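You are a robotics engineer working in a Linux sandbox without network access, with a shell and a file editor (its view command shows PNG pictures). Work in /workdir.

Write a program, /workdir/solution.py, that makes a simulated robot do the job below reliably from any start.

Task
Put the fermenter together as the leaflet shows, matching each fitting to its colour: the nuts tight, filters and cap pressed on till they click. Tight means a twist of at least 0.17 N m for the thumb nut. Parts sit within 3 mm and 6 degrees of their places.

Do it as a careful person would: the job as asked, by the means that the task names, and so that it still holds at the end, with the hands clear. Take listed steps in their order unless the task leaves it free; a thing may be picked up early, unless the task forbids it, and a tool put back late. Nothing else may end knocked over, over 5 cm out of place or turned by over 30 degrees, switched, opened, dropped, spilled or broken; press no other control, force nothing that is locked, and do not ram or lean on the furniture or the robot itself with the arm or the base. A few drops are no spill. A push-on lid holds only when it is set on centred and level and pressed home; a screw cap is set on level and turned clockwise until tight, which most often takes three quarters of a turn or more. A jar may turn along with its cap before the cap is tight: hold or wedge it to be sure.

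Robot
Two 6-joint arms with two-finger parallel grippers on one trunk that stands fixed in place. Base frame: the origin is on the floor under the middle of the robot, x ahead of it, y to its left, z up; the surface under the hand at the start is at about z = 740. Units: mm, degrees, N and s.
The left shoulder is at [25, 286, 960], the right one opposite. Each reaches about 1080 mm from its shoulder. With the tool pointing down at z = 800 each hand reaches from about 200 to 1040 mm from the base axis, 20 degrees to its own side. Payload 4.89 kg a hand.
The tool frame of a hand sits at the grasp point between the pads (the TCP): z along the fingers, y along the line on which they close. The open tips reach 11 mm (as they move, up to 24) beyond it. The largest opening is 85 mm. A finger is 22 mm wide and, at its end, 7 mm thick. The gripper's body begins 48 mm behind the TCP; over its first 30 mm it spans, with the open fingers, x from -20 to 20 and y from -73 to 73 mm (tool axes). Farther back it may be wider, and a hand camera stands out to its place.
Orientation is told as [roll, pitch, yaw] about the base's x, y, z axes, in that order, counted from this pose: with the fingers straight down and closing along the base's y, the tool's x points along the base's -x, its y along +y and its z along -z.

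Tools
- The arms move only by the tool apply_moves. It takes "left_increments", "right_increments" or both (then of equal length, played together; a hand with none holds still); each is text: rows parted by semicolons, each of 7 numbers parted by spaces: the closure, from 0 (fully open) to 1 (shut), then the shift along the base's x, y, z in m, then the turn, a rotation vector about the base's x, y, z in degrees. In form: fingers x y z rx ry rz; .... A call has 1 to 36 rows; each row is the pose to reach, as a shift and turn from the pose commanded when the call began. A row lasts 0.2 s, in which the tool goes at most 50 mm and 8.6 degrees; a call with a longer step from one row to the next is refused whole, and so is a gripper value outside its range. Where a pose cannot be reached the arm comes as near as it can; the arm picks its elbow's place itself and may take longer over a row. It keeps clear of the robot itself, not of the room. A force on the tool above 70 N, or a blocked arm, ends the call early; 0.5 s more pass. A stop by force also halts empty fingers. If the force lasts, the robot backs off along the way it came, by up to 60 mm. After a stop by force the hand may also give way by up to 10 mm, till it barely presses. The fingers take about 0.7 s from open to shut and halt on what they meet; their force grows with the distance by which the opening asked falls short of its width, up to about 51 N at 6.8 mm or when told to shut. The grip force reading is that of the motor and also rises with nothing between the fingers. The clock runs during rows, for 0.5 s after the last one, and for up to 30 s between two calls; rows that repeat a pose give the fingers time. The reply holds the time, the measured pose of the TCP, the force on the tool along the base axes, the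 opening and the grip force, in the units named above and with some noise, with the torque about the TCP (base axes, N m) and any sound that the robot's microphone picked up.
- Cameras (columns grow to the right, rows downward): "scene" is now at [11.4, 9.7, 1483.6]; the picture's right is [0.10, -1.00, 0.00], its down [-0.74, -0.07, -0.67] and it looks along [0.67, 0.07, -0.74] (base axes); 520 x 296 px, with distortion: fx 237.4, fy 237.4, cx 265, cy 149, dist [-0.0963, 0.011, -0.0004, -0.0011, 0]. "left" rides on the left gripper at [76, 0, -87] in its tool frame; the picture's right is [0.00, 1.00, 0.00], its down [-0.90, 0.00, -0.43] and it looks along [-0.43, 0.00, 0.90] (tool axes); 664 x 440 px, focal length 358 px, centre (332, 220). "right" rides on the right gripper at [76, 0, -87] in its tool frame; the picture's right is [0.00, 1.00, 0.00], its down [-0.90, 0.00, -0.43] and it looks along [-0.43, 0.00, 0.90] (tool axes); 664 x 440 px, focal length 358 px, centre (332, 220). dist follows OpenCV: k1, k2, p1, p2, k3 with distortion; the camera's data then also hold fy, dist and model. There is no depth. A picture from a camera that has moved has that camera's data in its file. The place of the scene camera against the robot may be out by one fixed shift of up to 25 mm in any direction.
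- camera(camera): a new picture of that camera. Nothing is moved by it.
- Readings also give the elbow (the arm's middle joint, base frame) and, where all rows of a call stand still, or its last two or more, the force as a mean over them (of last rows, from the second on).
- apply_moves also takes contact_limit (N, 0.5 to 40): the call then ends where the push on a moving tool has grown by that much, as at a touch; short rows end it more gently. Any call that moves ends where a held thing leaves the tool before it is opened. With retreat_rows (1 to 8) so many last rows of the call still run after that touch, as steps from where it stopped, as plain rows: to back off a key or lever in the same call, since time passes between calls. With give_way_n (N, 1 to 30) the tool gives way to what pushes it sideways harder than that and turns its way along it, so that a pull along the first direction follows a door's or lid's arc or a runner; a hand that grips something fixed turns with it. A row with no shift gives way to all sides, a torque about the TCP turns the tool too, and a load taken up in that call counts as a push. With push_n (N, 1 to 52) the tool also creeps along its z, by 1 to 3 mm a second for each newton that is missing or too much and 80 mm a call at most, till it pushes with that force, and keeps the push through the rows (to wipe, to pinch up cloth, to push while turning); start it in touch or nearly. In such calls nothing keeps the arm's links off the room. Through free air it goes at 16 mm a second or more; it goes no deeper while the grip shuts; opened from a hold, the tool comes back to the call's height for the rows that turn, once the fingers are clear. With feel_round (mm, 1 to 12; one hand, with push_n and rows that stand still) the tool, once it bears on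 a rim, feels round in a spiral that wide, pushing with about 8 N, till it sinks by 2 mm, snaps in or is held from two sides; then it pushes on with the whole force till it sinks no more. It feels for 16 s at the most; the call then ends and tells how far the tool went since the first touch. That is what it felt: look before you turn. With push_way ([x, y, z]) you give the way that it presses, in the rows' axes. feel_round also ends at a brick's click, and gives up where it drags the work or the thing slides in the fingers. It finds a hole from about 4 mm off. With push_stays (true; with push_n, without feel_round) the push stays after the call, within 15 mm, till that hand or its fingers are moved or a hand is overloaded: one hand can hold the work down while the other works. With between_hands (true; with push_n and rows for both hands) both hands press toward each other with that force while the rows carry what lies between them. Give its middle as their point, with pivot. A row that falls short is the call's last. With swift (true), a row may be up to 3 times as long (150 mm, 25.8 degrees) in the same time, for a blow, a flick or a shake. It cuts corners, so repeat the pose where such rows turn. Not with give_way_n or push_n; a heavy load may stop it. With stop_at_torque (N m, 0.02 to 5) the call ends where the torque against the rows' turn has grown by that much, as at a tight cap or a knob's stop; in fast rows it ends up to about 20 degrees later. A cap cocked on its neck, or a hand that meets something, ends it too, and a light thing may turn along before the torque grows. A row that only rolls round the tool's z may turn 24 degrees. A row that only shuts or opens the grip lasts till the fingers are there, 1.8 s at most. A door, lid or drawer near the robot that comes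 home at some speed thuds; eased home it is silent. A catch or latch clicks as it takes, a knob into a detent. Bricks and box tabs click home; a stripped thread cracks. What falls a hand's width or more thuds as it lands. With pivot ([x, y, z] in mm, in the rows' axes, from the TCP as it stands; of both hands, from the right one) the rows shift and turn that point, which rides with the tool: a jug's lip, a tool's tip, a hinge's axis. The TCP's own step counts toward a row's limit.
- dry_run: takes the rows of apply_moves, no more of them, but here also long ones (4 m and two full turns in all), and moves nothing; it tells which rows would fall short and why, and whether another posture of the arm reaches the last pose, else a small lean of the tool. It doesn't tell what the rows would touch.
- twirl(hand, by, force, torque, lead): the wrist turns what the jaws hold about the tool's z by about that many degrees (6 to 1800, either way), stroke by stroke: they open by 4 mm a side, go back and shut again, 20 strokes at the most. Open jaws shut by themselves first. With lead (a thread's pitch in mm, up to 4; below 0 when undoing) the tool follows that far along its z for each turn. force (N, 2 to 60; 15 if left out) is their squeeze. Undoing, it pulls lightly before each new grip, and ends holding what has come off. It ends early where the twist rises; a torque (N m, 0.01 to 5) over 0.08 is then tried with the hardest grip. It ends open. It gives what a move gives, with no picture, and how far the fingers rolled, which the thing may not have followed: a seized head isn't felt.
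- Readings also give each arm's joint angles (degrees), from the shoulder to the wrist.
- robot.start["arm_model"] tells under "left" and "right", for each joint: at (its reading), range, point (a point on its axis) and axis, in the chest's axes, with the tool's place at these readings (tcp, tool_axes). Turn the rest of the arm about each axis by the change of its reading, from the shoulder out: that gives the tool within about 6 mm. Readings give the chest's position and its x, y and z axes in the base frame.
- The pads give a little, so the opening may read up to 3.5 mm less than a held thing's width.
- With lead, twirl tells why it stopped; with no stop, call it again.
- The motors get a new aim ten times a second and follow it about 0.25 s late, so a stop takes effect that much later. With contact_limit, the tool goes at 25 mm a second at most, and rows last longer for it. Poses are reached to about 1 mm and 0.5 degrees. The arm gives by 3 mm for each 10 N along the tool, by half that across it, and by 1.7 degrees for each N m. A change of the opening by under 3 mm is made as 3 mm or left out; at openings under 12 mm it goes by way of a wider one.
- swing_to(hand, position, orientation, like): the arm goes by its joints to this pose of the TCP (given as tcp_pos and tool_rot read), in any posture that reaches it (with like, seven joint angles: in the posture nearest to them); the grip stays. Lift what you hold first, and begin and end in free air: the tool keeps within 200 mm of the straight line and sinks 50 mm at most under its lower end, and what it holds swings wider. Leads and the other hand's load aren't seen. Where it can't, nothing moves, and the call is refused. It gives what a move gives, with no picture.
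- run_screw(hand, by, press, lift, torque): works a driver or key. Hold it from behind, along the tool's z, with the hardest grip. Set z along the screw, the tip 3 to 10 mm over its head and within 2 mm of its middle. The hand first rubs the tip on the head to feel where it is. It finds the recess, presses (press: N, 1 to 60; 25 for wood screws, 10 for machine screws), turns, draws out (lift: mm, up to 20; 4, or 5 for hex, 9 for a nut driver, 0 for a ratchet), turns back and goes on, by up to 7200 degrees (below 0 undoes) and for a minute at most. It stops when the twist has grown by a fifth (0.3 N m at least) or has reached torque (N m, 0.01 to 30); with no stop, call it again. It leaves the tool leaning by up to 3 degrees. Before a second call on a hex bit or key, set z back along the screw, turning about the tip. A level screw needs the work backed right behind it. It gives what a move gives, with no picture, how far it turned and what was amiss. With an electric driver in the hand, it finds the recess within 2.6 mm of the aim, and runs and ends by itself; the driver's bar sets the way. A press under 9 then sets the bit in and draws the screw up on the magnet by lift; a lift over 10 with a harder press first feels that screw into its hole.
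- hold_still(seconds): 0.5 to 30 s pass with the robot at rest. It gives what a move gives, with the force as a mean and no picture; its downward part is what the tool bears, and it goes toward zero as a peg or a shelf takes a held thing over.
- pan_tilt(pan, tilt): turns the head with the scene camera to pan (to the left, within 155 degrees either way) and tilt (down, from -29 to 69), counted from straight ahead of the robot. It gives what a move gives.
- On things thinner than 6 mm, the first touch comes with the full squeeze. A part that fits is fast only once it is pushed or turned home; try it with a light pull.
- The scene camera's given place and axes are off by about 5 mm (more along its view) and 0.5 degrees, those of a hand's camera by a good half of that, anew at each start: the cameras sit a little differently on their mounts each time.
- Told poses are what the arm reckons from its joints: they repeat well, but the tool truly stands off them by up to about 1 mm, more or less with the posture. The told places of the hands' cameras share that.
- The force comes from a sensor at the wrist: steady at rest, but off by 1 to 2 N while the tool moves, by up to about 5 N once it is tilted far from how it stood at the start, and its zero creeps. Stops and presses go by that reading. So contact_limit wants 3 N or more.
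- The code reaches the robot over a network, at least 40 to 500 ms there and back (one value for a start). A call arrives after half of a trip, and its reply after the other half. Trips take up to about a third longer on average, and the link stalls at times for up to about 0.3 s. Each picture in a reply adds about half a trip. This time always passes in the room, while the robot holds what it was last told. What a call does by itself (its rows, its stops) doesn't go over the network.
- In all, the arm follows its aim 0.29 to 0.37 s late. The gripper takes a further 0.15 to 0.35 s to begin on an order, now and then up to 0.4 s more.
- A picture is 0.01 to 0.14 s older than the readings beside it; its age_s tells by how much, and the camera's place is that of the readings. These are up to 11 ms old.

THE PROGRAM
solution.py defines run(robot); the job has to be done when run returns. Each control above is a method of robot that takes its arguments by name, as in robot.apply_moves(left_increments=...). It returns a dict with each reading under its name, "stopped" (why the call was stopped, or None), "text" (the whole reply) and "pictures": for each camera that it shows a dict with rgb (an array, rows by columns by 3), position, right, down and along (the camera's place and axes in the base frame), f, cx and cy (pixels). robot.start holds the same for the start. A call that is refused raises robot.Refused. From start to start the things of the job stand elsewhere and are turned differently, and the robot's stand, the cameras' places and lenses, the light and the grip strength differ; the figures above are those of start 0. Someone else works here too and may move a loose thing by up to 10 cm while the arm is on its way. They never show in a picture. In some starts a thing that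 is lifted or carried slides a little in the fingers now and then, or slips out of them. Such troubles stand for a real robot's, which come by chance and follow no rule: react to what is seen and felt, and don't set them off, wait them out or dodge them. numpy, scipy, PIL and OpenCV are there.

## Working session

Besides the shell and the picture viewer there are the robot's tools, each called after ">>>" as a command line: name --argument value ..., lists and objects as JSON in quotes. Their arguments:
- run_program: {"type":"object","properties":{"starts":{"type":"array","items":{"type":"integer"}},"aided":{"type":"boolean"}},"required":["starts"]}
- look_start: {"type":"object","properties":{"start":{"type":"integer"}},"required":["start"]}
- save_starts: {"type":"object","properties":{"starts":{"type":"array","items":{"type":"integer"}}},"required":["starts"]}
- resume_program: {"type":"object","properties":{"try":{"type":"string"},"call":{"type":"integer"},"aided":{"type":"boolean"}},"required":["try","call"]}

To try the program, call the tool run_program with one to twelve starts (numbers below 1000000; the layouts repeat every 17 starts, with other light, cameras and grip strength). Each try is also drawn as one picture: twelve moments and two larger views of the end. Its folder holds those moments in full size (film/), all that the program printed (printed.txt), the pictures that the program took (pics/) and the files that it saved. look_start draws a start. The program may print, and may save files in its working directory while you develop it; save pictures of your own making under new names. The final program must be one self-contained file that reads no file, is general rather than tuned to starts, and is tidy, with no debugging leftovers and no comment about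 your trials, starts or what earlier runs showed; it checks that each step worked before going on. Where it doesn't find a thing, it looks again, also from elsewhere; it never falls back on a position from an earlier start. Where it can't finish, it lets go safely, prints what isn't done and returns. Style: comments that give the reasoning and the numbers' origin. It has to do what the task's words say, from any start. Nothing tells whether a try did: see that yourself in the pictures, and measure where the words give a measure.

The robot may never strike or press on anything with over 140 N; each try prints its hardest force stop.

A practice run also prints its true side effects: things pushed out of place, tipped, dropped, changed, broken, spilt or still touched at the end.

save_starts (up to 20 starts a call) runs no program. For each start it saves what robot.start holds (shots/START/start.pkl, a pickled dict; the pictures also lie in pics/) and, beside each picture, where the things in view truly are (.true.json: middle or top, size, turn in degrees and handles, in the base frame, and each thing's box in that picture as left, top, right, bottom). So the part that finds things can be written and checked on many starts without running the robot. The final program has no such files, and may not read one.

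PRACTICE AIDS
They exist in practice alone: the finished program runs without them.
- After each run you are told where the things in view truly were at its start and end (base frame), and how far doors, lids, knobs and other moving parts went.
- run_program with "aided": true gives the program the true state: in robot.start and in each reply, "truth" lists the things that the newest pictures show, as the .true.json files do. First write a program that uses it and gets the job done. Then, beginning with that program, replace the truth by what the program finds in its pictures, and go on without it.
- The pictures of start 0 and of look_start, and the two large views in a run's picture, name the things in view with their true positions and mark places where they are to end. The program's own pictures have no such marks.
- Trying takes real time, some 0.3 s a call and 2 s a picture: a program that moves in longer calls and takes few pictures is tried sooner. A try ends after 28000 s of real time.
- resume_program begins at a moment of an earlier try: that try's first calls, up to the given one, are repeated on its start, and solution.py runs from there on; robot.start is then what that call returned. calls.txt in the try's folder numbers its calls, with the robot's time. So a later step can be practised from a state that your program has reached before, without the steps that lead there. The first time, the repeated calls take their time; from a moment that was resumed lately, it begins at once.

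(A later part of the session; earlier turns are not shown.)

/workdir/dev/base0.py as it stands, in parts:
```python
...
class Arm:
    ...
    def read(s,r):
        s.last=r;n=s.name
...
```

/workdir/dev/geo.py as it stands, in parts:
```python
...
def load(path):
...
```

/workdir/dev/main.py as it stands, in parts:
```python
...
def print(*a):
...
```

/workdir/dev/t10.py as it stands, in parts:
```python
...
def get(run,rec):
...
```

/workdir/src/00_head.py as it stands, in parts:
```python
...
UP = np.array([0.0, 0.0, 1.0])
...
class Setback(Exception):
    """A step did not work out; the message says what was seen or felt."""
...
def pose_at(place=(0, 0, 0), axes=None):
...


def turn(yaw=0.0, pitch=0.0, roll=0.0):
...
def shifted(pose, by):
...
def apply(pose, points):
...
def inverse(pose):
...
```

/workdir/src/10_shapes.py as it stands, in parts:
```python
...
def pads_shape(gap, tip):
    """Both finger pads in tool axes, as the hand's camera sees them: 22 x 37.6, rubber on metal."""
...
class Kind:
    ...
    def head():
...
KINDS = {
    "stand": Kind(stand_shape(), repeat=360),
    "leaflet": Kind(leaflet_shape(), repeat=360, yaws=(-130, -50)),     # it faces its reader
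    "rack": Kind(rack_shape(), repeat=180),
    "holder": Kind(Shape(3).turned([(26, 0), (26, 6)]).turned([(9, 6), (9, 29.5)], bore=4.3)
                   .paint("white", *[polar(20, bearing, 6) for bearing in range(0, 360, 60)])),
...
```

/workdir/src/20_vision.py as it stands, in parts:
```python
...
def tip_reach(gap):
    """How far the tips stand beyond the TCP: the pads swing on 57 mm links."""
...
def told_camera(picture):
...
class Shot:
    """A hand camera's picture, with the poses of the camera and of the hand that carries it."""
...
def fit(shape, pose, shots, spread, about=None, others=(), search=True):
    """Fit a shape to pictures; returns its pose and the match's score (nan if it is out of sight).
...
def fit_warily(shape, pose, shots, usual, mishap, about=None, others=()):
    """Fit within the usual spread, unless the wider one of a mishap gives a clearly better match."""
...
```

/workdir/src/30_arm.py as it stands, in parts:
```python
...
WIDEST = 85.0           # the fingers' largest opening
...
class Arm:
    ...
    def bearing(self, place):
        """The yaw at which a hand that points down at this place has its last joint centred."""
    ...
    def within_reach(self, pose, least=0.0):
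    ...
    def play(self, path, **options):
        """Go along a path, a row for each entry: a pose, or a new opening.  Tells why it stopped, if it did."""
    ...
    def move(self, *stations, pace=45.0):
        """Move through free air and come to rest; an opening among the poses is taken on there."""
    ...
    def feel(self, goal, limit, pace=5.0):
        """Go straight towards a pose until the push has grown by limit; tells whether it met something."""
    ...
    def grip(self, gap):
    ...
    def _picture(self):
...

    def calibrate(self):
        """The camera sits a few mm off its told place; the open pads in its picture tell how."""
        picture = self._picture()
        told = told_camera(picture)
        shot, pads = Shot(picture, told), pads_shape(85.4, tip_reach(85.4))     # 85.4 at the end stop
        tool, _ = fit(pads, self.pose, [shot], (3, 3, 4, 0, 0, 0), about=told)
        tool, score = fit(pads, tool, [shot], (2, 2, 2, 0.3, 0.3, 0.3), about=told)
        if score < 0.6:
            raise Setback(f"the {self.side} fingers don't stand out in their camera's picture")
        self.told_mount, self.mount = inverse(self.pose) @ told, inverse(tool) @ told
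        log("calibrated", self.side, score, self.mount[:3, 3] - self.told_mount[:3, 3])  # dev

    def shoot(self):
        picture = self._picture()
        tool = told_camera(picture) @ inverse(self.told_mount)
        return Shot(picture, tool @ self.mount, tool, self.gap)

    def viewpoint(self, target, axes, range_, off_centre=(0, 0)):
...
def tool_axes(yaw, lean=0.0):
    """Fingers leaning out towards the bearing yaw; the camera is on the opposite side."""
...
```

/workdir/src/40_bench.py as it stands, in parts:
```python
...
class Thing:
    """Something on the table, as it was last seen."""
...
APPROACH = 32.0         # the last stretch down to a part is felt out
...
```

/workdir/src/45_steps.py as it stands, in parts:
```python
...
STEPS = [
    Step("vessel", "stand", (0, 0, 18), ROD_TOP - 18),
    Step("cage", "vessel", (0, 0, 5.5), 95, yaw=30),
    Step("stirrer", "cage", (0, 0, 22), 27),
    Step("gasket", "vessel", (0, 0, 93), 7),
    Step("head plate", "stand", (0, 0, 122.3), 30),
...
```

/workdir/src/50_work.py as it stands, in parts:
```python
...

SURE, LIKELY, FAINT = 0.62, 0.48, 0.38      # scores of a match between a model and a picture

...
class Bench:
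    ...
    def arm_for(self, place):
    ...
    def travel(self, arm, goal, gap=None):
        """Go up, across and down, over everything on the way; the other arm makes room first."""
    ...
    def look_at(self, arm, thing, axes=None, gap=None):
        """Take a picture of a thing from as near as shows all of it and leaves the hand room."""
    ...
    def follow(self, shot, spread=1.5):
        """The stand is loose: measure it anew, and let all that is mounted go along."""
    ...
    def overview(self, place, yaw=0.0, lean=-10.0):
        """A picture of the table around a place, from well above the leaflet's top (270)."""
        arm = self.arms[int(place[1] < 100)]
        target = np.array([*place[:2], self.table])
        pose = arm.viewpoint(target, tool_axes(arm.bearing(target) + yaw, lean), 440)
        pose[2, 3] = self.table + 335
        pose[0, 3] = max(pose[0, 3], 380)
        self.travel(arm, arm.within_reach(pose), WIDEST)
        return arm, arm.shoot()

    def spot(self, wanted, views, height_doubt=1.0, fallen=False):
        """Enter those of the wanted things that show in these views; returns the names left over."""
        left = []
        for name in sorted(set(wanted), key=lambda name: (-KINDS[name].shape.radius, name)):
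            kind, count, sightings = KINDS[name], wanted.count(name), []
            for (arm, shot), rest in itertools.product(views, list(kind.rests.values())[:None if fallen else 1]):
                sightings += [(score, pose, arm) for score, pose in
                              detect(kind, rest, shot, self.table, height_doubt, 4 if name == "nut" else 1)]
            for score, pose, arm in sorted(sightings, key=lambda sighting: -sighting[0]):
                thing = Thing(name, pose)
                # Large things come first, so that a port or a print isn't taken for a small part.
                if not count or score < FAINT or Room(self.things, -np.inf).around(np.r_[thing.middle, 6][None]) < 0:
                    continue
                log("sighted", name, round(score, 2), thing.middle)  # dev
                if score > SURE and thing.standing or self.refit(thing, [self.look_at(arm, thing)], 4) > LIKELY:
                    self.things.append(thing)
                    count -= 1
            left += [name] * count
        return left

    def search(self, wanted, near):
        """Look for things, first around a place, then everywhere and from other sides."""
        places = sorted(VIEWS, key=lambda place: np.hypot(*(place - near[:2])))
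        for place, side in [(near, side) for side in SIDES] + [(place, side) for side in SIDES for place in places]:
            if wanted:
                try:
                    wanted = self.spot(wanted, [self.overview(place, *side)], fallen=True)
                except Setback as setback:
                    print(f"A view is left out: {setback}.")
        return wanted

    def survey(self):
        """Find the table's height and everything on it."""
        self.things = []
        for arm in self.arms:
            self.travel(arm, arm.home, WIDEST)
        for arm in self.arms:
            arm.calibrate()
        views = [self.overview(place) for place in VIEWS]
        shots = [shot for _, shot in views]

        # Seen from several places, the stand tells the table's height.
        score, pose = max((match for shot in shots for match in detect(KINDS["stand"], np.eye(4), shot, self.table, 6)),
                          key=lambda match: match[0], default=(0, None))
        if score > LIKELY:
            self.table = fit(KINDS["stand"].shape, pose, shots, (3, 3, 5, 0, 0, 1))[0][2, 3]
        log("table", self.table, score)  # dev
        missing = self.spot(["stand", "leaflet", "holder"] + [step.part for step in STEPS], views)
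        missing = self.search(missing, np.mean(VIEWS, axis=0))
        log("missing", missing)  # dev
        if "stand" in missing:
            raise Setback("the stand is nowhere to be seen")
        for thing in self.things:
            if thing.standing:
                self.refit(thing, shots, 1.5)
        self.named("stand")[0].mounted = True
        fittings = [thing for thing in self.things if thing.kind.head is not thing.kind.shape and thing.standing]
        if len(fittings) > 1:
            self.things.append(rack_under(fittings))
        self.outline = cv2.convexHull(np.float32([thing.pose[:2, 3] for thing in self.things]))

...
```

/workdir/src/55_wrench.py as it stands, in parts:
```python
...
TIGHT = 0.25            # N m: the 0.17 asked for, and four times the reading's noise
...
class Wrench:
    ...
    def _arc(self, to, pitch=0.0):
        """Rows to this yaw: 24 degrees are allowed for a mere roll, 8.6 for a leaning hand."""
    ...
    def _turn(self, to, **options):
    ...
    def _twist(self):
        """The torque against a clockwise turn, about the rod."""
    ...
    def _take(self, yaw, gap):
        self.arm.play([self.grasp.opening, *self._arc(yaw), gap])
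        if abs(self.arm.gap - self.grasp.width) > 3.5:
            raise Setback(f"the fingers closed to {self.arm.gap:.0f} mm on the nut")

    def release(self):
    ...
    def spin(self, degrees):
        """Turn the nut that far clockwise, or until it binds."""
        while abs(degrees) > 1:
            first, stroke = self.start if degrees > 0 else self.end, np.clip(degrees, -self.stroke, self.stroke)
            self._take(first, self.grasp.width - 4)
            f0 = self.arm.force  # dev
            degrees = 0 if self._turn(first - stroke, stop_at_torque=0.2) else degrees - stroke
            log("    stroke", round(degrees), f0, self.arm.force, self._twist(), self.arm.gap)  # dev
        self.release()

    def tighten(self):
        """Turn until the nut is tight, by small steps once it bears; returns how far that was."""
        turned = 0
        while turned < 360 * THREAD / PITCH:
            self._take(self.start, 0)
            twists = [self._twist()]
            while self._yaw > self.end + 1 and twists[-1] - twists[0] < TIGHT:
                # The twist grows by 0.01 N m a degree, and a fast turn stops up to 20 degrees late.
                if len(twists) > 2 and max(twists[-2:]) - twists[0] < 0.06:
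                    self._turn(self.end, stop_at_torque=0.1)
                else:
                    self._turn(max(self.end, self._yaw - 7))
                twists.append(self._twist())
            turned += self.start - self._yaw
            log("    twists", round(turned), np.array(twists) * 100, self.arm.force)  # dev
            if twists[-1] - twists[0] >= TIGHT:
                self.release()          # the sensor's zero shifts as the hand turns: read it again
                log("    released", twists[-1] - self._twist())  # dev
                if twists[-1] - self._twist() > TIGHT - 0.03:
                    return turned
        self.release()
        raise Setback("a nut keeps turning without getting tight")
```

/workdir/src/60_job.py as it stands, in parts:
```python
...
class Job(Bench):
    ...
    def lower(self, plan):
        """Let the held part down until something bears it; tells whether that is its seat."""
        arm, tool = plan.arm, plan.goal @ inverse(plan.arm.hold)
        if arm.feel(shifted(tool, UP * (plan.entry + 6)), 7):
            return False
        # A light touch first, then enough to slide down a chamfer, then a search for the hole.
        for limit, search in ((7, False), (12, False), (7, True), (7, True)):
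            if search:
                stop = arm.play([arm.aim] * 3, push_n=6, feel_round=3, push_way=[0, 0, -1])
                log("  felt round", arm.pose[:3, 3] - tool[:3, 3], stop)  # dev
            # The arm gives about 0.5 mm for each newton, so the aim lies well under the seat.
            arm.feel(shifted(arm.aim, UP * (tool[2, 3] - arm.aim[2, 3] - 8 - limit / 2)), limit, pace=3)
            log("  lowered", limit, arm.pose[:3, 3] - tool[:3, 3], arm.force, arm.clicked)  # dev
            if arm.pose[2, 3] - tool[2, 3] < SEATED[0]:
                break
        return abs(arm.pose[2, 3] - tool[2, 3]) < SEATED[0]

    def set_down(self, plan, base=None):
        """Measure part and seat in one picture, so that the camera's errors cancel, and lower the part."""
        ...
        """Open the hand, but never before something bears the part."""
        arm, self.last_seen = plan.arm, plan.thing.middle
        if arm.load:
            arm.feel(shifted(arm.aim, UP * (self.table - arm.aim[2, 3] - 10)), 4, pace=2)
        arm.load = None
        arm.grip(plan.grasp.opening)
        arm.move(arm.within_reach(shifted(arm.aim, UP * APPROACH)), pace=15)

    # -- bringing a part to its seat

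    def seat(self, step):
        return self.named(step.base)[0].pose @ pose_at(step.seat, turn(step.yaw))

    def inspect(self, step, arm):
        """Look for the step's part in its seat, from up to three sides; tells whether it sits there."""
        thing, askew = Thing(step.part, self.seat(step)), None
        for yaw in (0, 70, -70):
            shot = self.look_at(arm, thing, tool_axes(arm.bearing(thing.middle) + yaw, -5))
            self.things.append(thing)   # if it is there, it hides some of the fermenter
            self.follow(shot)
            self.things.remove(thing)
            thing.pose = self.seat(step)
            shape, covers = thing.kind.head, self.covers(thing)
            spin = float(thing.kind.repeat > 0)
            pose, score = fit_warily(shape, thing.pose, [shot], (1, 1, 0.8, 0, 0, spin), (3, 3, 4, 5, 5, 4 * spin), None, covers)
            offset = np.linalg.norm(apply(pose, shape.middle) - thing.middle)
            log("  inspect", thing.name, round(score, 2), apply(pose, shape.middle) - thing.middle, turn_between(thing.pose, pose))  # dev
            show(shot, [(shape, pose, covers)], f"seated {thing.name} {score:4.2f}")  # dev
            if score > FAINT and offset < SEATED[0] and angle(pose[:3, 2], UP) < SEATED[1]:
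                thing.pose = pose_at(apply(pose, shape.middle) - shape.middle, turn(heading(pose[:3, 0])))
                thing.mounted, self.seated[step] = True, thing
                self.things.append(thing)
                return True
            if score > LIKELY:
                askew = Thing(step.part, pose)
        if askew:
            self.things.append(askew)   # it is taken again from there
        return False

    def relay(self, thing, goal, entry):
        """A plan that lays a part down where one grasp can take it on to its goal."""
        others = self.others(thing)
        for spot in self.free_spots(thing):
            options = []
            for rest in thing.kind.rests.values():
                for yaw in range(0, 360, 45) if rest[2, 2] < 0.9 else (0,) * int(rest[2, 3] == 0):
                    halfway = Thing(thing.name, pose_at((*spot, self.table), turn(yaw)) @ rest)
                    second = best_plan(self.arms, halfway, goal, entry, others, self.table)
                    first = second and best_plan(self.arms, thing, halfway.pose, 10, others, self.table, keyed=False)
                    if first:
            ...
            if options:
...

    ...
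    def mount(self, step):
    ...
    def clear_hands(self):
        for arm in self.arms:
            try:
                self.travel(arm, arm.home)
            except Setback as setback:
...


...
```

```bash
cd /workdir && cat > dev/ed.py <<'E'
def sub(p,a,b,n=1):
    p='/workdir/'+p;s=open(p).read(); assert s.count(a)>=1,(p,a); open(p,'w').write(s.replace(a,b) if n==0 else s.replace(a,b,n))
def between(p,a,b,new):
    p='/workdir/'+p;s=open(p).read();i=s.index(a);j=s.index(b,i) if b else len(s);open(p,'w').write(s[:i]+new+s[j:])
E
cd dev && python3 - <<'E'
from ed import *
p='src/60_job.py'
between(p,'''        except Setback as setback:
            if arm.load:
                print(f"The {thing.name} is put back''','    # -- bringing a part to its seat','''        except Setback:
            if arm.load:
                self.put_back(back)
            raise
        finally:
            self.let_go(plan)

    def put_back(self, plan):
        arm = plan.arm
        log("put back")  # dev
        try:
            self.set_down(plan)
        except Setback:
            if arm.load:                # wherever it is now, it is not let go before something bears it
                arm.feel(shifted(arm.aim, UP * (self.table - arm.aim[2, 3])), 7)

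    def let_go(self, plan):
        arm = plan.arm
        arm.load, self.last_seen = None, plan.thing.middle
        arm.move(plan.grasp.opening, arm.within_reach(shifted(arm.aim, UP * APPROACH)), pace=15)

''')
sub(p,"tool[2, 3] - arm.aim[2, 3] - 8 - limit / 2","tool[2, 3] - arm.aim[2, 3] - 20")
sub(p,"# The arm gives about 0.5 mm for each newton, so the aim","# The arm lags, and gives 0.5 mm for each newton, so the aim")
between(p,"        thing, askew = Thing(step.part, self.seat(step)), None","            shape, covers = thing.kind.head",'''        thing, askew = Thing(step.part, self.seat(step)), None
        self.things.append(thing)
        for yaw in (0, 70, -70):
            shot = self.look_at(arm, thing, tool_axes(arm.bearing(thing.middle) + yaw, -5))
            self.follow(shot)
            thing.pose = self.seat(step)
''')
between(p,"                self.things.append(thing)\n                return True","    def relay",'''                return True
            askew = pose if score > LIKELY else askew
        if askew is None:
            self.things.remove(thing)
        else:
            thing.pose = askew          # it is taken again from there
        return False

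''')
p='src/50_work.py'
sub(p,"SURE, LIKELY, FAINT = 0.62, 0.48, 0.38      # scores","SURE, LIKELY, FAINT, ABSENT = 0.62, 0.48, 0.38, 0.22        # scores")
sub(p,"        arm = self.arms[int(place[1] < 100)]\n        target","        arm = self.arm_for(place)\n        target")
p='src/55_wrench.py'
sub(p,'''        self.arm.play([self.grasp.opening, *self._arc(yaw), gap])
        if abs(self.arm.gap - self.grasp.width) > 3.5:
            raise Setback(f"the fingers closed to {self.arm.gap:.0f} mm on the nut")
''','''        """Take a new grip in this yaw; returns what the twist read with the fingers still free."""
        self.arm.play([self.grasp.opening, *self._arc(yaw)])
        zero = self._twist()
        self.arm.grip(gap)
        if abs(self.arm.gap - self.grasp.width) > 3:
            self.release()
            raise Setback("the fingers missed the nut on its rod")
        return zero
''')
between(p,"            self._take(self.start, 0)","        self.release()\n        raise Setback(\"a nut keeps",'''            zero, twists = self._take(self.start, 0), [0.0]
            while self._yaw > self.end + 1 and twists[-1] < TIGHT:
                # The twist grows by 0.01 N m a degree, and a fast turn stops up to 20 degrees late.
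                if len(twists) > 2 and max(twists[-2:]) < 0.06:
                    self._turn(self.end, stop_at_torque=0.1)
                else:
                    self._turn(max(self.end, self._yaw - 7))
                twists.append(self._twist() - zero)
            turned += self.start - self._yaw
            log("    twists", round(turned), zero, np.array(twists) * 100, self.arm.force)  # dev
            if twists[-1] >= TIGHT:
                self.release()          # the sensor's zero shifts as the hand turns: read it again
                log("    released", twists[-1] + zero - self._twist())  # dev
                if twists[-1] + zero - self._twist() > TIGHT - 0.03:
                    return turned
''')
p='src/30_arm.py'
between(p,"    def calibrate(self):","    def shoot(self):",'''    def calibrate(self):
        """The camera sits a few mm off its told place; the open pads in its picture tell how."""
        pads = pads_shape(85.4, tip_reach(85.4))                # 85.4 at the end stop
        for ahead in (0, 60, 120):                              # other places give other backgrounds
            self.move(WIDEST, shifted(self.home, (ahead, 0, 0)))
            picture = self._picture()
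            told = told_camera(picture)
            shots = [Shot(picture, told)]
            tool, _ = fit(pads, self.pose, shots, (3, 3, 4, 0, 0, 0), about=told)
            tool, score = fit(pads, tool, shots, (2, 2, 2, 0.3, 0.3, 0.3), about=told)
            if score > 0.6:
                self.told_mount, self.mount = inverse(self.pose) @ told, inverse(tool) @ told
                log("calibrated", self.side, score, self.mount[:3, 3] - self.told_mount[:3, 3])  # dev
                return
        raise Setback(f"the {self.side} fingers don't stand out in their camera's picture")

''')
sub('src/50_work.py',"self.travel(arm, arm.home, WIDEST)","self.travel(arm, arm.home)")
E
cat > t17.py <<'E'
# empty-seat scores: look for the next part in the previous inspection picture
from t10 import *
log=lambda *a:None
import dv;dv.log=log
for st in (1,12,5):
    run=f'../runs/010_start{st}';R=shots(run);out=[]
    for k in range(1,19):
        d=pickle.load(open(f'{run}/state{k:02d}.pkl','rb'));T=[Thing(n,p) for n,p,m in d['things']]
        r=[r for r in R if int(r[0][1:5])<=d['calls']][-1];s=get(run,r);step=STEPS[k]
        pose=[t for t in T if t.name==step.base][0].pose@pose_at(step.seat,turn(step.yaw));kind=KINDS[step.part]
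        cov=[(t.kind.shape,t.pose) for t in T if np.hypot(*(t.middle-pose[:3,3])[:2])<200];sp=float(kind.repeat>0)
        p,sc=fit_warily(kind.head,pose,[s],(1,1,.8,0,0,sp),(3,3,4,5,5,4*sp),None,cov)
        out.append(f'{step.part[:5]} {sc:.2f}/{np.linalg.norm(apply(p,kind.head.middle)-apply(pose,kind.head.middle)):.0f}')
    print(st,' '.join(out))
E
python3 t17.py; ./build.sh
```

```text
1 cage 0.24/1 stirr 0.15/2 gaske 0.15/1 head  0.04/1 nut 0.00/1 nut nan/0 nut 0.04/0 nut 0.03/2 tempe 0.26/4 oxyge 0.18/2 acidi 0.13/1 sampl 0.22/10 exhau 0.08/1 air p 0.41/10 cap 0.54/8 exhau 0.35/14 air f 0.44/10 motor 0.29/3
12 cage 0.22/2 stirr 0.24/2 gaske 0.12/1 head  0.05/1 nut 0.03/1 nut nan/0 nut 0.04/0 nut 0.08/2 tempe 0.17/1 oxyge 0.65/9 acidi 0.56/14 sampl 0.12/1 exhau 0.07/0 air p 0.41/10 cap 0.47/8 exhau 0.37/17 air f 0.21/14 motor 0.45/2
5 cage 0.34/9 stirr 0.37/7 gaske 0.12/1 head  0.03/0 nut 0.02/0 nut nan/0 nut 0.04/1 nut nan/0 tempe 0.24/5 oxyge 0.63/9 acidi 0.22/6 sampl 0.42/12 exhau 0.06/0 air p 0.47/12 cap 0.45/6 exhau 0.39/14 air f 0.37/10 motor 0.39/10
```

```bash
cd /workdir && ls && wc -l src/*.py dev/main.py && cat dev/build.sh
```

```text
dev
pics
runs
shots
solution.py
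src
src_run010
start0
v
   94 src/00_head.py
  276 src/10_shapes.py
  289 src/20_vision.py
  228 src/30_arm.py
  167 src/40_bench.py
   41 src/45_steps.py
  202 src/50_work.py
  105 src/55_wrench.py
  303 src/60_job.py
   74 dev/main.py
 1779 total
#!/bin/bash
# build.sh final | build.sh LAST [state.pkl]
cd /workdir
if [ "$1" = final ]; then cat src/*.py | grep -v '# dev$' > solution.py
else cat src/*.py dev/main.py > solution.py; echo "LAST = ${1:-99}" >> solution.py
 if [ -n "$2" ]; then python3 -c "
import sys,pickle;b=open('$2','rb').read();print('RESUME = \"%s\"'%b.hex());print('call',pickle.loads(b)['calls'],file=sys.stderr)" >> solution.py; else echo "RESUME = None" >> solution.py; fi
fi
python3 -m py_compile solution.py && rm -rf __pycache__
```

```bash
cd /workdir && cat src/00_head.py src/10_shapes.py
```

```text
"""Put the bench fermenter together as its leaflet shows.

Order (leaflet steps 2 to 11): vessel, baffle cage, stirrer, gasket, head plate, four thumb
nuts, three probes, two pipes and the cooler, cap and two filters, motor.

Every part is handled alike.  Its wire model is fitted to the edges in the hand cameras'
pictures; an arm and a grasp are chosen that reach, and keep clear, at both ends of the way; the
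part is measured again between the fingers, set down by feel, and looked at in its place.

Units are mm, degrees and N.  A pose is a 4 x 4 matrix in the base frame.  The parts' sizes are
read off pictures of the kit; those of the hand come from the robot's description.
"""
import itertools
from dataclasses import dataclass, replace
from functools import cached_property, lru_cache

import cv2
import numpy as np
from scipy.spatial.transform import Rotation

UP = np.array([0.0, 0.0, 1.0])
FINGERS_DOWN = np.diag([-1.0, 1.0, -1.0])       # the tool's axes at orientation [0, 0, 0]


class Setback(Exception):
    """A step did not work out; the message says what was seen or felt."""


# ---------------------------------------------------------------------------------- geometry

def pose_at(place=(0, 0, 0), axes=None):
    pose = np.eye(4)
    pose[:3, 3] = place
    if axes is not None:
        pose[:3, :3] = axes
    return pose


def turn(yaw=0.0, pitch=0.0, roll=0.0):
    return Rotation.from_euler("xyz", [roll, pitch, yaw], degrees=True).as_matrix()


def shifted(pose, by):
    return pose_at(pose[:3, 3] + by, pose[:3, :3])


def apply(pose, points):
    return np.asarray(points, float) @ pose[:3, :3].T + pose[:3, 3]


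def inverse(pose):
    return pose_at(-pose[:3, 3] @ pose[:3, :3], pose[:3, :3].T)


def nudges(steps):
    """Poses from rows of (shift, rotation vector)."""
    steps = np.atleast_2d(steps)
    poses = np.tile(np.eye(4), (len(steps), 1, 1))
    poses[:, :3, :3] = Rotation.from_rotvec(steps[:, 3:], degrees=True).as_matrix()
    poses[:, :3, 3] = steps[:, :3]
    return poses


def turn_between(start, end):
    return Rotation.from_matrix(end[:3, :3] @ start[:3, :3].T).as_rotvec(degrees=True)


def blend(start, end, share):
    axes = Rotation.from_rotvec(share * turn_between(start, end), degrees=True).as_matrix()
    return pose_at(start[:3, 3] + share * (end - start)[:3, 3], axes @ start[:3, :3])


def distance(first, second):
    return float(np.linalg.norm(first[:3, 3] - second[:3, 3]))


def angle(first, second):
    return float(np.degrees(np.arccos(np.clip(first @ second, -1, 1))))


def heading(vector):
    return float(np.degrees(np.arctan2(vector[1], vector[0])))


def polar(radius, bearing, z=0.0):
    return np.array([radius * np.cos(np.radians(bearing)), radius * np.sin(np.radians(bearing)), z])


def wrap(degrees):
    return (degrees + 180) % 360 - 180


def unit(vectors):
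    return vectors / np.maximum(np.linalg.norm(vectors, axis=-1, keepdims=True), 1e-9)


# ------------------------------------------------------------------------------------ shapes

class Shape:
    """A wire model: turned bodies along z, straight edges, and spots of known colour."""

    def __init__(self, spacing, see_through=False):
        self.spacing = spacing          # between the points at which edges are sampled
        self.see_through = see_through
        self.cones = []                 # x, y, z0, r0, z1, r1, bore
        self.bulk = []                  # more such cones that are obstacles only
        self.blocks = []                # x, y, half length, half width, top: obstacles only
        self.spots = []                 # point, colour
        self.points = np.zeros((0, 3))
        self.tangents = np.zeros((0, 3))

    def _add(self, points, tangents):
        self.points = np.vstack([self.points, points])
        self.tangents = np.vstack([self.tangents, np.broadcast_to(tangents, points.shape)])

    def ring(self, radius, z, at=(0, 0)):
        count = max(10, int(2 * np.pi * radius / self.spacing))
        out = np.array([polar(1, 360 * k / count) for k in range(count)])
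        self._add(radius * out + [at[0], at[1], z], np.cross(UP, out))
        return self

    def turned(self, profile, at=(0, 0), bore=0.0, rings=True):
        """A body with this (radius, z) outline, listed upwards."""
        for (r0, z0), (r1, z1) in zip(profile, profile[1:]):
            if z1 > z0:
                self.cones.append((at[0], at[1], z0, r0, z1, r1, bore))
        for radius, z in profile if rings else ():
            self.ring(radius, z, at)
        if bore and rings:
            self.ring(bore, profile[-1][1], at)
        return self

    def line(self, *corners):
        for start, end in zip(np.array(corners, float), np.array(corners[1:], float)):
            self._add(self._between(start, end), unit(end - start))
        return self

    def paint(self, colour, *points):
        self.spots += [(np.array(point, float), colour) for point in points]
        return self

    def _between(self, start, end):
        count = max(1, round(np.linalg.norm(end - start) / self.spacing))
        return start + np.outer((np.arange(count) + 0.5) / count, end - start)

    @cached_property
    def foot(self):
        return min([*self.points[:, 2], *(cone[2] for cone in self.cones)])

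    @cached_property
    def top(self):
        return max([*self.points[:, 2], *(cone[4] for cone in self.cones)])

    @cached_property
    def middle(self):
        return UP * (self.foot + self.top) / 2

    @cached_property
    def radius(self):
        return float(np.linalg.norm(self.points[:, :2], axis=1).max())

    @cached_property
    def hull(self):
        """Points on its outside, to keep it off other things while it is carried."""
        return np.array([polar(radius, bearing, z) + (x, y, 0) for x, y, z0, r0, z1, r1, _ in self.cones + self.bulk
                         for radius, z in np.linspace((r0, z0), (r1, z1), 2 + int(z1 - z0) // 25)
                         for bearing in range(0, 360, 30 if radius > 15 else 90)] + list(self.points[::4]))

    def hides(self, points, eye):
        """Which points have one of the bodies between them and the eye (all in own axes)."""
        if self.see_through or not self.cones:
            return np.zeros(len(points), bool)
        x, y, z0, r0, z1, r1, bore = np.array(self.cones).T[:, :, None]
        ray = eye - points
        rise = np.where(np.abs(ray[:, 2]) < 1e-6, 1e-6, ray[:, 2])
        skin = 0.15                     # bodies are shrunk so that they don't hide their own rims
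        ends = np.clip([(z0 + skin - points[:, 2]) / rise, (z1 - skin - points[:, 2]) / rise], 0, 1)
        enter, leave = ends.min(0), ends.max(0)
        px, py = points[:, 0] - x, points[:, 1] - y
        nearest = -(px * ray[:, 0] + py * ray[:, 1]) / (ray[:, 0] ** 2 + ray[:, 1] ** 2 + 1e-9)
        along = np.array([enter, np.clip(nearest, enter, leave), leave])
        radial = np.hypot(px + along * ray[:, 0], py + along * ray[:, 1])
        outer = r0 + (r1 - r0) * (points[:, 2] + along * rise - z0) / (z1 - z0)
        return ((leave > enter) & (radial < outer - skin).any(0)
                & (radial.max(0) > bore + skin)).any(0)

    def edges(self, eye):
        """Points and tangents of the creases and outlines that show from the eye (own axes)."""
        points, tangents = [self.points], [self.tangents]
        for x, y, z0, r0, z1, r1, _ in self.cones:
            away = eye[:2] - (x, y)
            cosine = (r0 + (r1 - r0) * (eye[2] - z0) / (z1 - z0)) / max(np.hypot(*away), 1e-6)
            for side in (1, -1) if abs(cosine) < 1 else ():
                bearing = heading(away) + side * np.degrees(np.arccos(cosine))
                low, high = polar(r0, bearing, z0), polar(r1, bearing, z1)
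                points.append(self._between(low, high) + (x, y, 0))
                tangents.append(np.broadcast_to(unit(high - low), points[-1].shape))
        points, tangents = np.vstack(points), np.vstack(tangents)
        shown = ~self.hides(points, eye)
        return points[shown], tangents[shown]


# The stand's axes: origin on the table under the vessel's seat, y towards the wide pair of rods.
RODS = [polar(72, bearing)[:2] for bearing in (35, 235, 145, 305)]      # listed crosswise
ROD_TOP = 142.0
PORTS = {colour: polar(34, 60 * k)[:2]
         for k, colour in enumerate(("yellow", "green", "purple", "orange", "red", "blue"))}
PORT_HEIGHT = 16.0      # above the head plate's underside
RACK_TOP = 114.0        # the fittings hang in the rack by their shoulders


def stand_shape():
    shape = Shape(5).turned([(60, 18), (60, 35)], bore=54, rings=False).ring(60, 35)
    shape.line((-85, -78, 18), (85, -78, 18), (85, 78, 18), (-85, 78, 18), (-85, -78, 18))
    for rod in RODS:
        shape.turned([(3, 24.5), (3, ROD_TOP)], rod, rings=False).ring(6, 24.5, rod)
    shape.blocks.append((0, 0, 85, 78, 18))
    return shape.paint("navy", *[(x, y, 18) for x in (-75, 75) for y in (-68, -25, 10, 68)])


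def plate_shape():
    shape = Shape(3).turned([(13, 6), (13, 32)], rings=False).ring(13, 32).ring(4.6, 32)
    shape.cones.append((0, 0, 0, 62, 6, 62, 0))
    for colour, port in PORTS.items():
        shape.turned([(10, 6), (10, PORT_HEIGHT)], port, bore=7.8, rings=False)
        shape.ring(10, 6.5, port).ring(10, PORT_HEIGHT, port).ring(6.2, 14.8, port)
        shape.paint(colour, *[polar(8.3, bearing, PORT_HEIGHT) + (*port, 0) for bearing in (0, 180)])
    for rod in RODS:
        shape.ring(3.5, 6, rod)
    shape.line((-41, -70, 6), (41, -70, 6))
    for side in (1, -1):
        shape.line((side * 52.1, -60.9, 6), (side * 69.8, 39.4, 6))
        shape.line((side * 61, 52.1, 6), (side * 11, 62, 6))
    shape.blocks += [(0, 25, 70, 28, 6), (0, -35, 58, 35, 6)]
    return shape


def cage_shape():
    shape = Shape(4).turned([(48.5, 77), (48.5, 85)], bore=44.8).ring(44.8, 77)
    shape.turned([(49, 0), (49, 6)], bore=44.8, rings=False).ring(49, 6).ring(44.8, 6)
    shape.turned([(7.5, 6), (7.5, 49)], bore=6.2, rings=False).ring(7.5, 49).ring(4.1, 47)
    for bearing in (0, 120, 240):
        shape.line(polar(42, bearing, 6), polar(42, bearing, 90), polar(49, bearing, 90))
        shape.blocks.append((*polar(45.5, bearing)[:2], 2.5, 2.5, 90))
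        for side in (90, -90):
            edge = polar(3, bearing + side, 4)
            shape.line(polar(9, bearing) + edge, polar(42, bearing) + edge)
    return shape


def stirrer_shape():
    """From the blunt foot upwards; two six-bladed wheels, the longer end of the shaft on top."""
    shape = Shape(2).turned([(2, 0), (4, 4), (4, 99), (1.7, 106)], rings=False).ring(1.7, 106)
    for z in (37, 59):
        for bearing in range(30, 360, 60):
            shape.line(polar(10, bearing, z - 5), polar(20, bearing, z - 5),
                       polar(20, bearing, z + 5), polar(10, bearing, z + 5))
        shape.cones += [(0, 0, z - 1, 13.5, z + 1, 13.5, 0), (0, 0, z - 5, 6, z + 5, 6, 0)]
        shape.bulk.append((0, 0, z - 5, 20, z + 5, 20, 0))
    return shape


def stirrer_ends():
    """Only its ends tell which way round it lies: the pointed one is 10 mm the longer."""
    shape = Shape(0.7).turned([(2, 0), (4, 4)], rings=False).ring(2, 0)
    return shape.turned([(4, 95), (4, 99), (1.7, 106)], rings=False).ring(1.7, 106), 48


def filter_shape(colour):
    shape = Shape(1.5).turned([(7, 0), (7, 11), (8.4, 11), (10.9, 13.5), (10.9, 26.8), (8.4, 29.3),
                               (3.5, 29.3), (3.5, 37.7)])
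    return shape.paint(colour, (0, 0, 21), (0, 0, 4), (0, 7, 21), (0, -7, 21), (0, 0, 34))


def leaflet_shape():
    """The A3 board leans back by 30 degrees; its lower right frames, with the top view, mark it."""
    def at(across, up):
        return across, up * 0.5, 4 + up * 0.866

    shape = Shape(7).line(at(-60, 0), at(210, 0), at(210, 95))
    shape.line(at(84, 12), at(158, 12), at(158, 80), at(84, 80), at(84, 12))
    shape.line(at(-60, 95), at(200, 95)).line(at(40, 7), at(40, 95))
    shape.blocks += [(0, 150, 212, 150 - up * 0.5, 4 + (up + 20) * 0.866) for up in range(0, 300, 20)]
    shape.paint("navy", at(89, 30), at(153, 30))
    return shape.paint("purple", at(113, 58)).paint("green", at(128, 58))


def pads_shape(gap, tip):
    """Both finger pads in tool axes, as the hand's camera sees them: 22 x 37.6, rubber on metal."""
    shape = Shape(1)
    corner = [(5.7 + 5.3 * np.cos(a), 5.3 - 5.3 * np.sin(a)) for a in np.radians(range(0, 91, 18))]
    outline = [(11, 6.6, 5.3), (11, 6.6, 37.6), (11, 0, 37.6), (-11, 0, 37.6),
               *[(-x, 0, up) for x, up in corner], *[(x, 0, up) for x, up in corner[:1:-1]],
               (corner[2][0], 6.6, corner[2][1])]
    for side, edge in itertools.product((1, -1), (outline, [(11, 1.5, 5.3), (11, 1.5, 37.6)])):
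        shape.line(*[(x, side * (gap / 2 + out), tip - up) for x, out, up in edge])
    return shape


def rack_shape():
    shape = Shape(10).line((-135, -18, RACK_TOP), (135, -18, RACK_TOP))
    shape.blocks += [(0, 0, 136, 19, RACK_TOP), (0, 0, 136, 32, 7)]
    return shape


class Kind:
    """What a part looks like, how it can come to rest on the table, and where to take hold of it."""

    def __init__(self, shape, grips=(), upright=0.0, lying=None, repeat=0, head=None, yaws=None, ends=None):
        self.shape = shape
        self.head = head or shape       # what shows of it while its stem is in a hole
        self.grips = grips              # how far off its axis, upper end, width, length between the pads
        self.repeat = repeat            # the turn after which it looks the same; 0 if round
        self.yaws = yaws or (0, repeat)         # the turns in which it is looked for when upright
        # What tells its two ends apart, and the height about which the rest of it is symmetric.
        self.ends, self.waist = ends or (shape, shape.middle[2])
        self.rests = {}
        if upright is not None:
            self.rests["upright"] = pose_at(UP * upright)
        if lying is not None:
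            self.rests["lying"] = pose_at(UP * lying, turn(pitch=90)) @ pose_at(-shape.middle)

    def looks(self, pose):
        """The model of what shows of it when it rests in this pose."""
        return self.head if pose[2, 2] > 0.9 else self.shape


def fitting(colour, length, stem, body, height, nub):
    """A probe or pipe, from its shoulder: stem below, coloured body and metal nub above."""
    def head():
        shape = Shape(2).turned([(body, 0), (body, height - 2)])
        shape.turned([(nub, height), (nub, height + 8.3)])
        return shape.paint(colour, *[(0, 0, share * height) for share in (0.4, 0.25, 0.55)],
                           *[polar(body - 1.5, bearing, height - 1) for bearing in (0, 90, 180, 270)])

    neck = [(stem, -25), (6, -19)] if stem < 6 else []
    whole = head().turned([(stem / 3, -length), (stem, 5 - length), *neck, (6, 0)], rings=False)
    return Kind(whole, [(0, height - 1, 2 * body, 20)], upright=RACK_TOP, lying=body, head=head())


KINDS = {
    "stand": Kind(stand_shape(), repeat=360),
    "leaflet": Kind(leaflet_shape(), repeat=360, yaws=(-130, -50)),     # it faces its reader
    "rack": Kind(rack_shape(), repeat=180),
    "holder": Kind(Shape(3).turned([(26, 0), (26, 6)]).turned([(9, 6), (9, 29.5)], bore=4.3)
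                   .paint("white", *[polar(20, bearing, 6) for bearing in range(0, 360, 60)])),
    "vessel": Kind(Shape(5, see_through=True).turned([(53, 0), (53, 95), (57, 95), (57, 100)], bore=50, rings=False)
                   .ring(57, 100).ring(50, 100).ring(50, 4), [(52.9, 100, 8.2, 22)]),
    "cage": Kind(cage_shape(), [(0, 49, 15, 12), (46, 85, 5, 14)], repeat=120),
    "stirrer": Kind(stirrer_shape(), [(0, 91, 8, 16)], upright=None, lying=17.6, ends=stirrer_ends()),
    "gasket": Kind(Shape(5).turned([(61, 0), (61, 10)], bore=48)
                   .paint("red", *[polar(55, bearing, 10) for bearing in range(0, 360, 45)]),
                   [(53.9, 10, 14.2, 8)]),
    "head plate": Kind(plate_shape(), [(0, 32, 26, 13.5)], repeat=360),
    "nut": Kind(Shape(1.5).turned([(7.5, 0), (7.5, 6)], rings=False).turned([(11.7, 6), (11.7, 18)]).ring(3.3, 18)
                .paint("brass", *[polar(8, bearing, 18) for bearing in range(0, 360, 60)]),
                [(0, 18, 23.6, 13)], lying=11.7),
    "temperature probe": fitting("yellow", 92, 3, 8.85, 34, 5),
    "oxygen probe": fitting("blue", 96, 6, 8.85, 40, 5),
    "acidity probe": fitting("red", 96, 6, 8.85, 40, 5),
    "sampling pipe": fitting("orange", 84, 3, 8.85, 30, 3.5),
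    "exhaust cooler": fitting("purple", 28, 6, 10, 52, 3.5),
    "air pipe": fitting("green", 104, 3, 8.85, 30, 3.5),
    "cap": Kind(Shape(1.2).turned([(8, 0), (8, 16), (6, 18)])
                .paint("orange", (0, 0, 9), *[polar(4, bearing, 16) for bearing in (0, 120, 240)]),
                [(0, 17, 16, 13)], lying=8),
    "exhaust filter": Kind(filter_shape("purple"), [(0, 27, 22, 14)], upright=None, lying=11),
    "air filter": Kind(filter_shape("green"), [(0, 27, 22, 14)], upright=None, lying=11),
    "motor": Kind(Shape(3).turned([(17, 0), (17, 20), (17, 78), (17, 84), (15, 86)]), [(0, 85, 34, 22)], lying=17),
}
```

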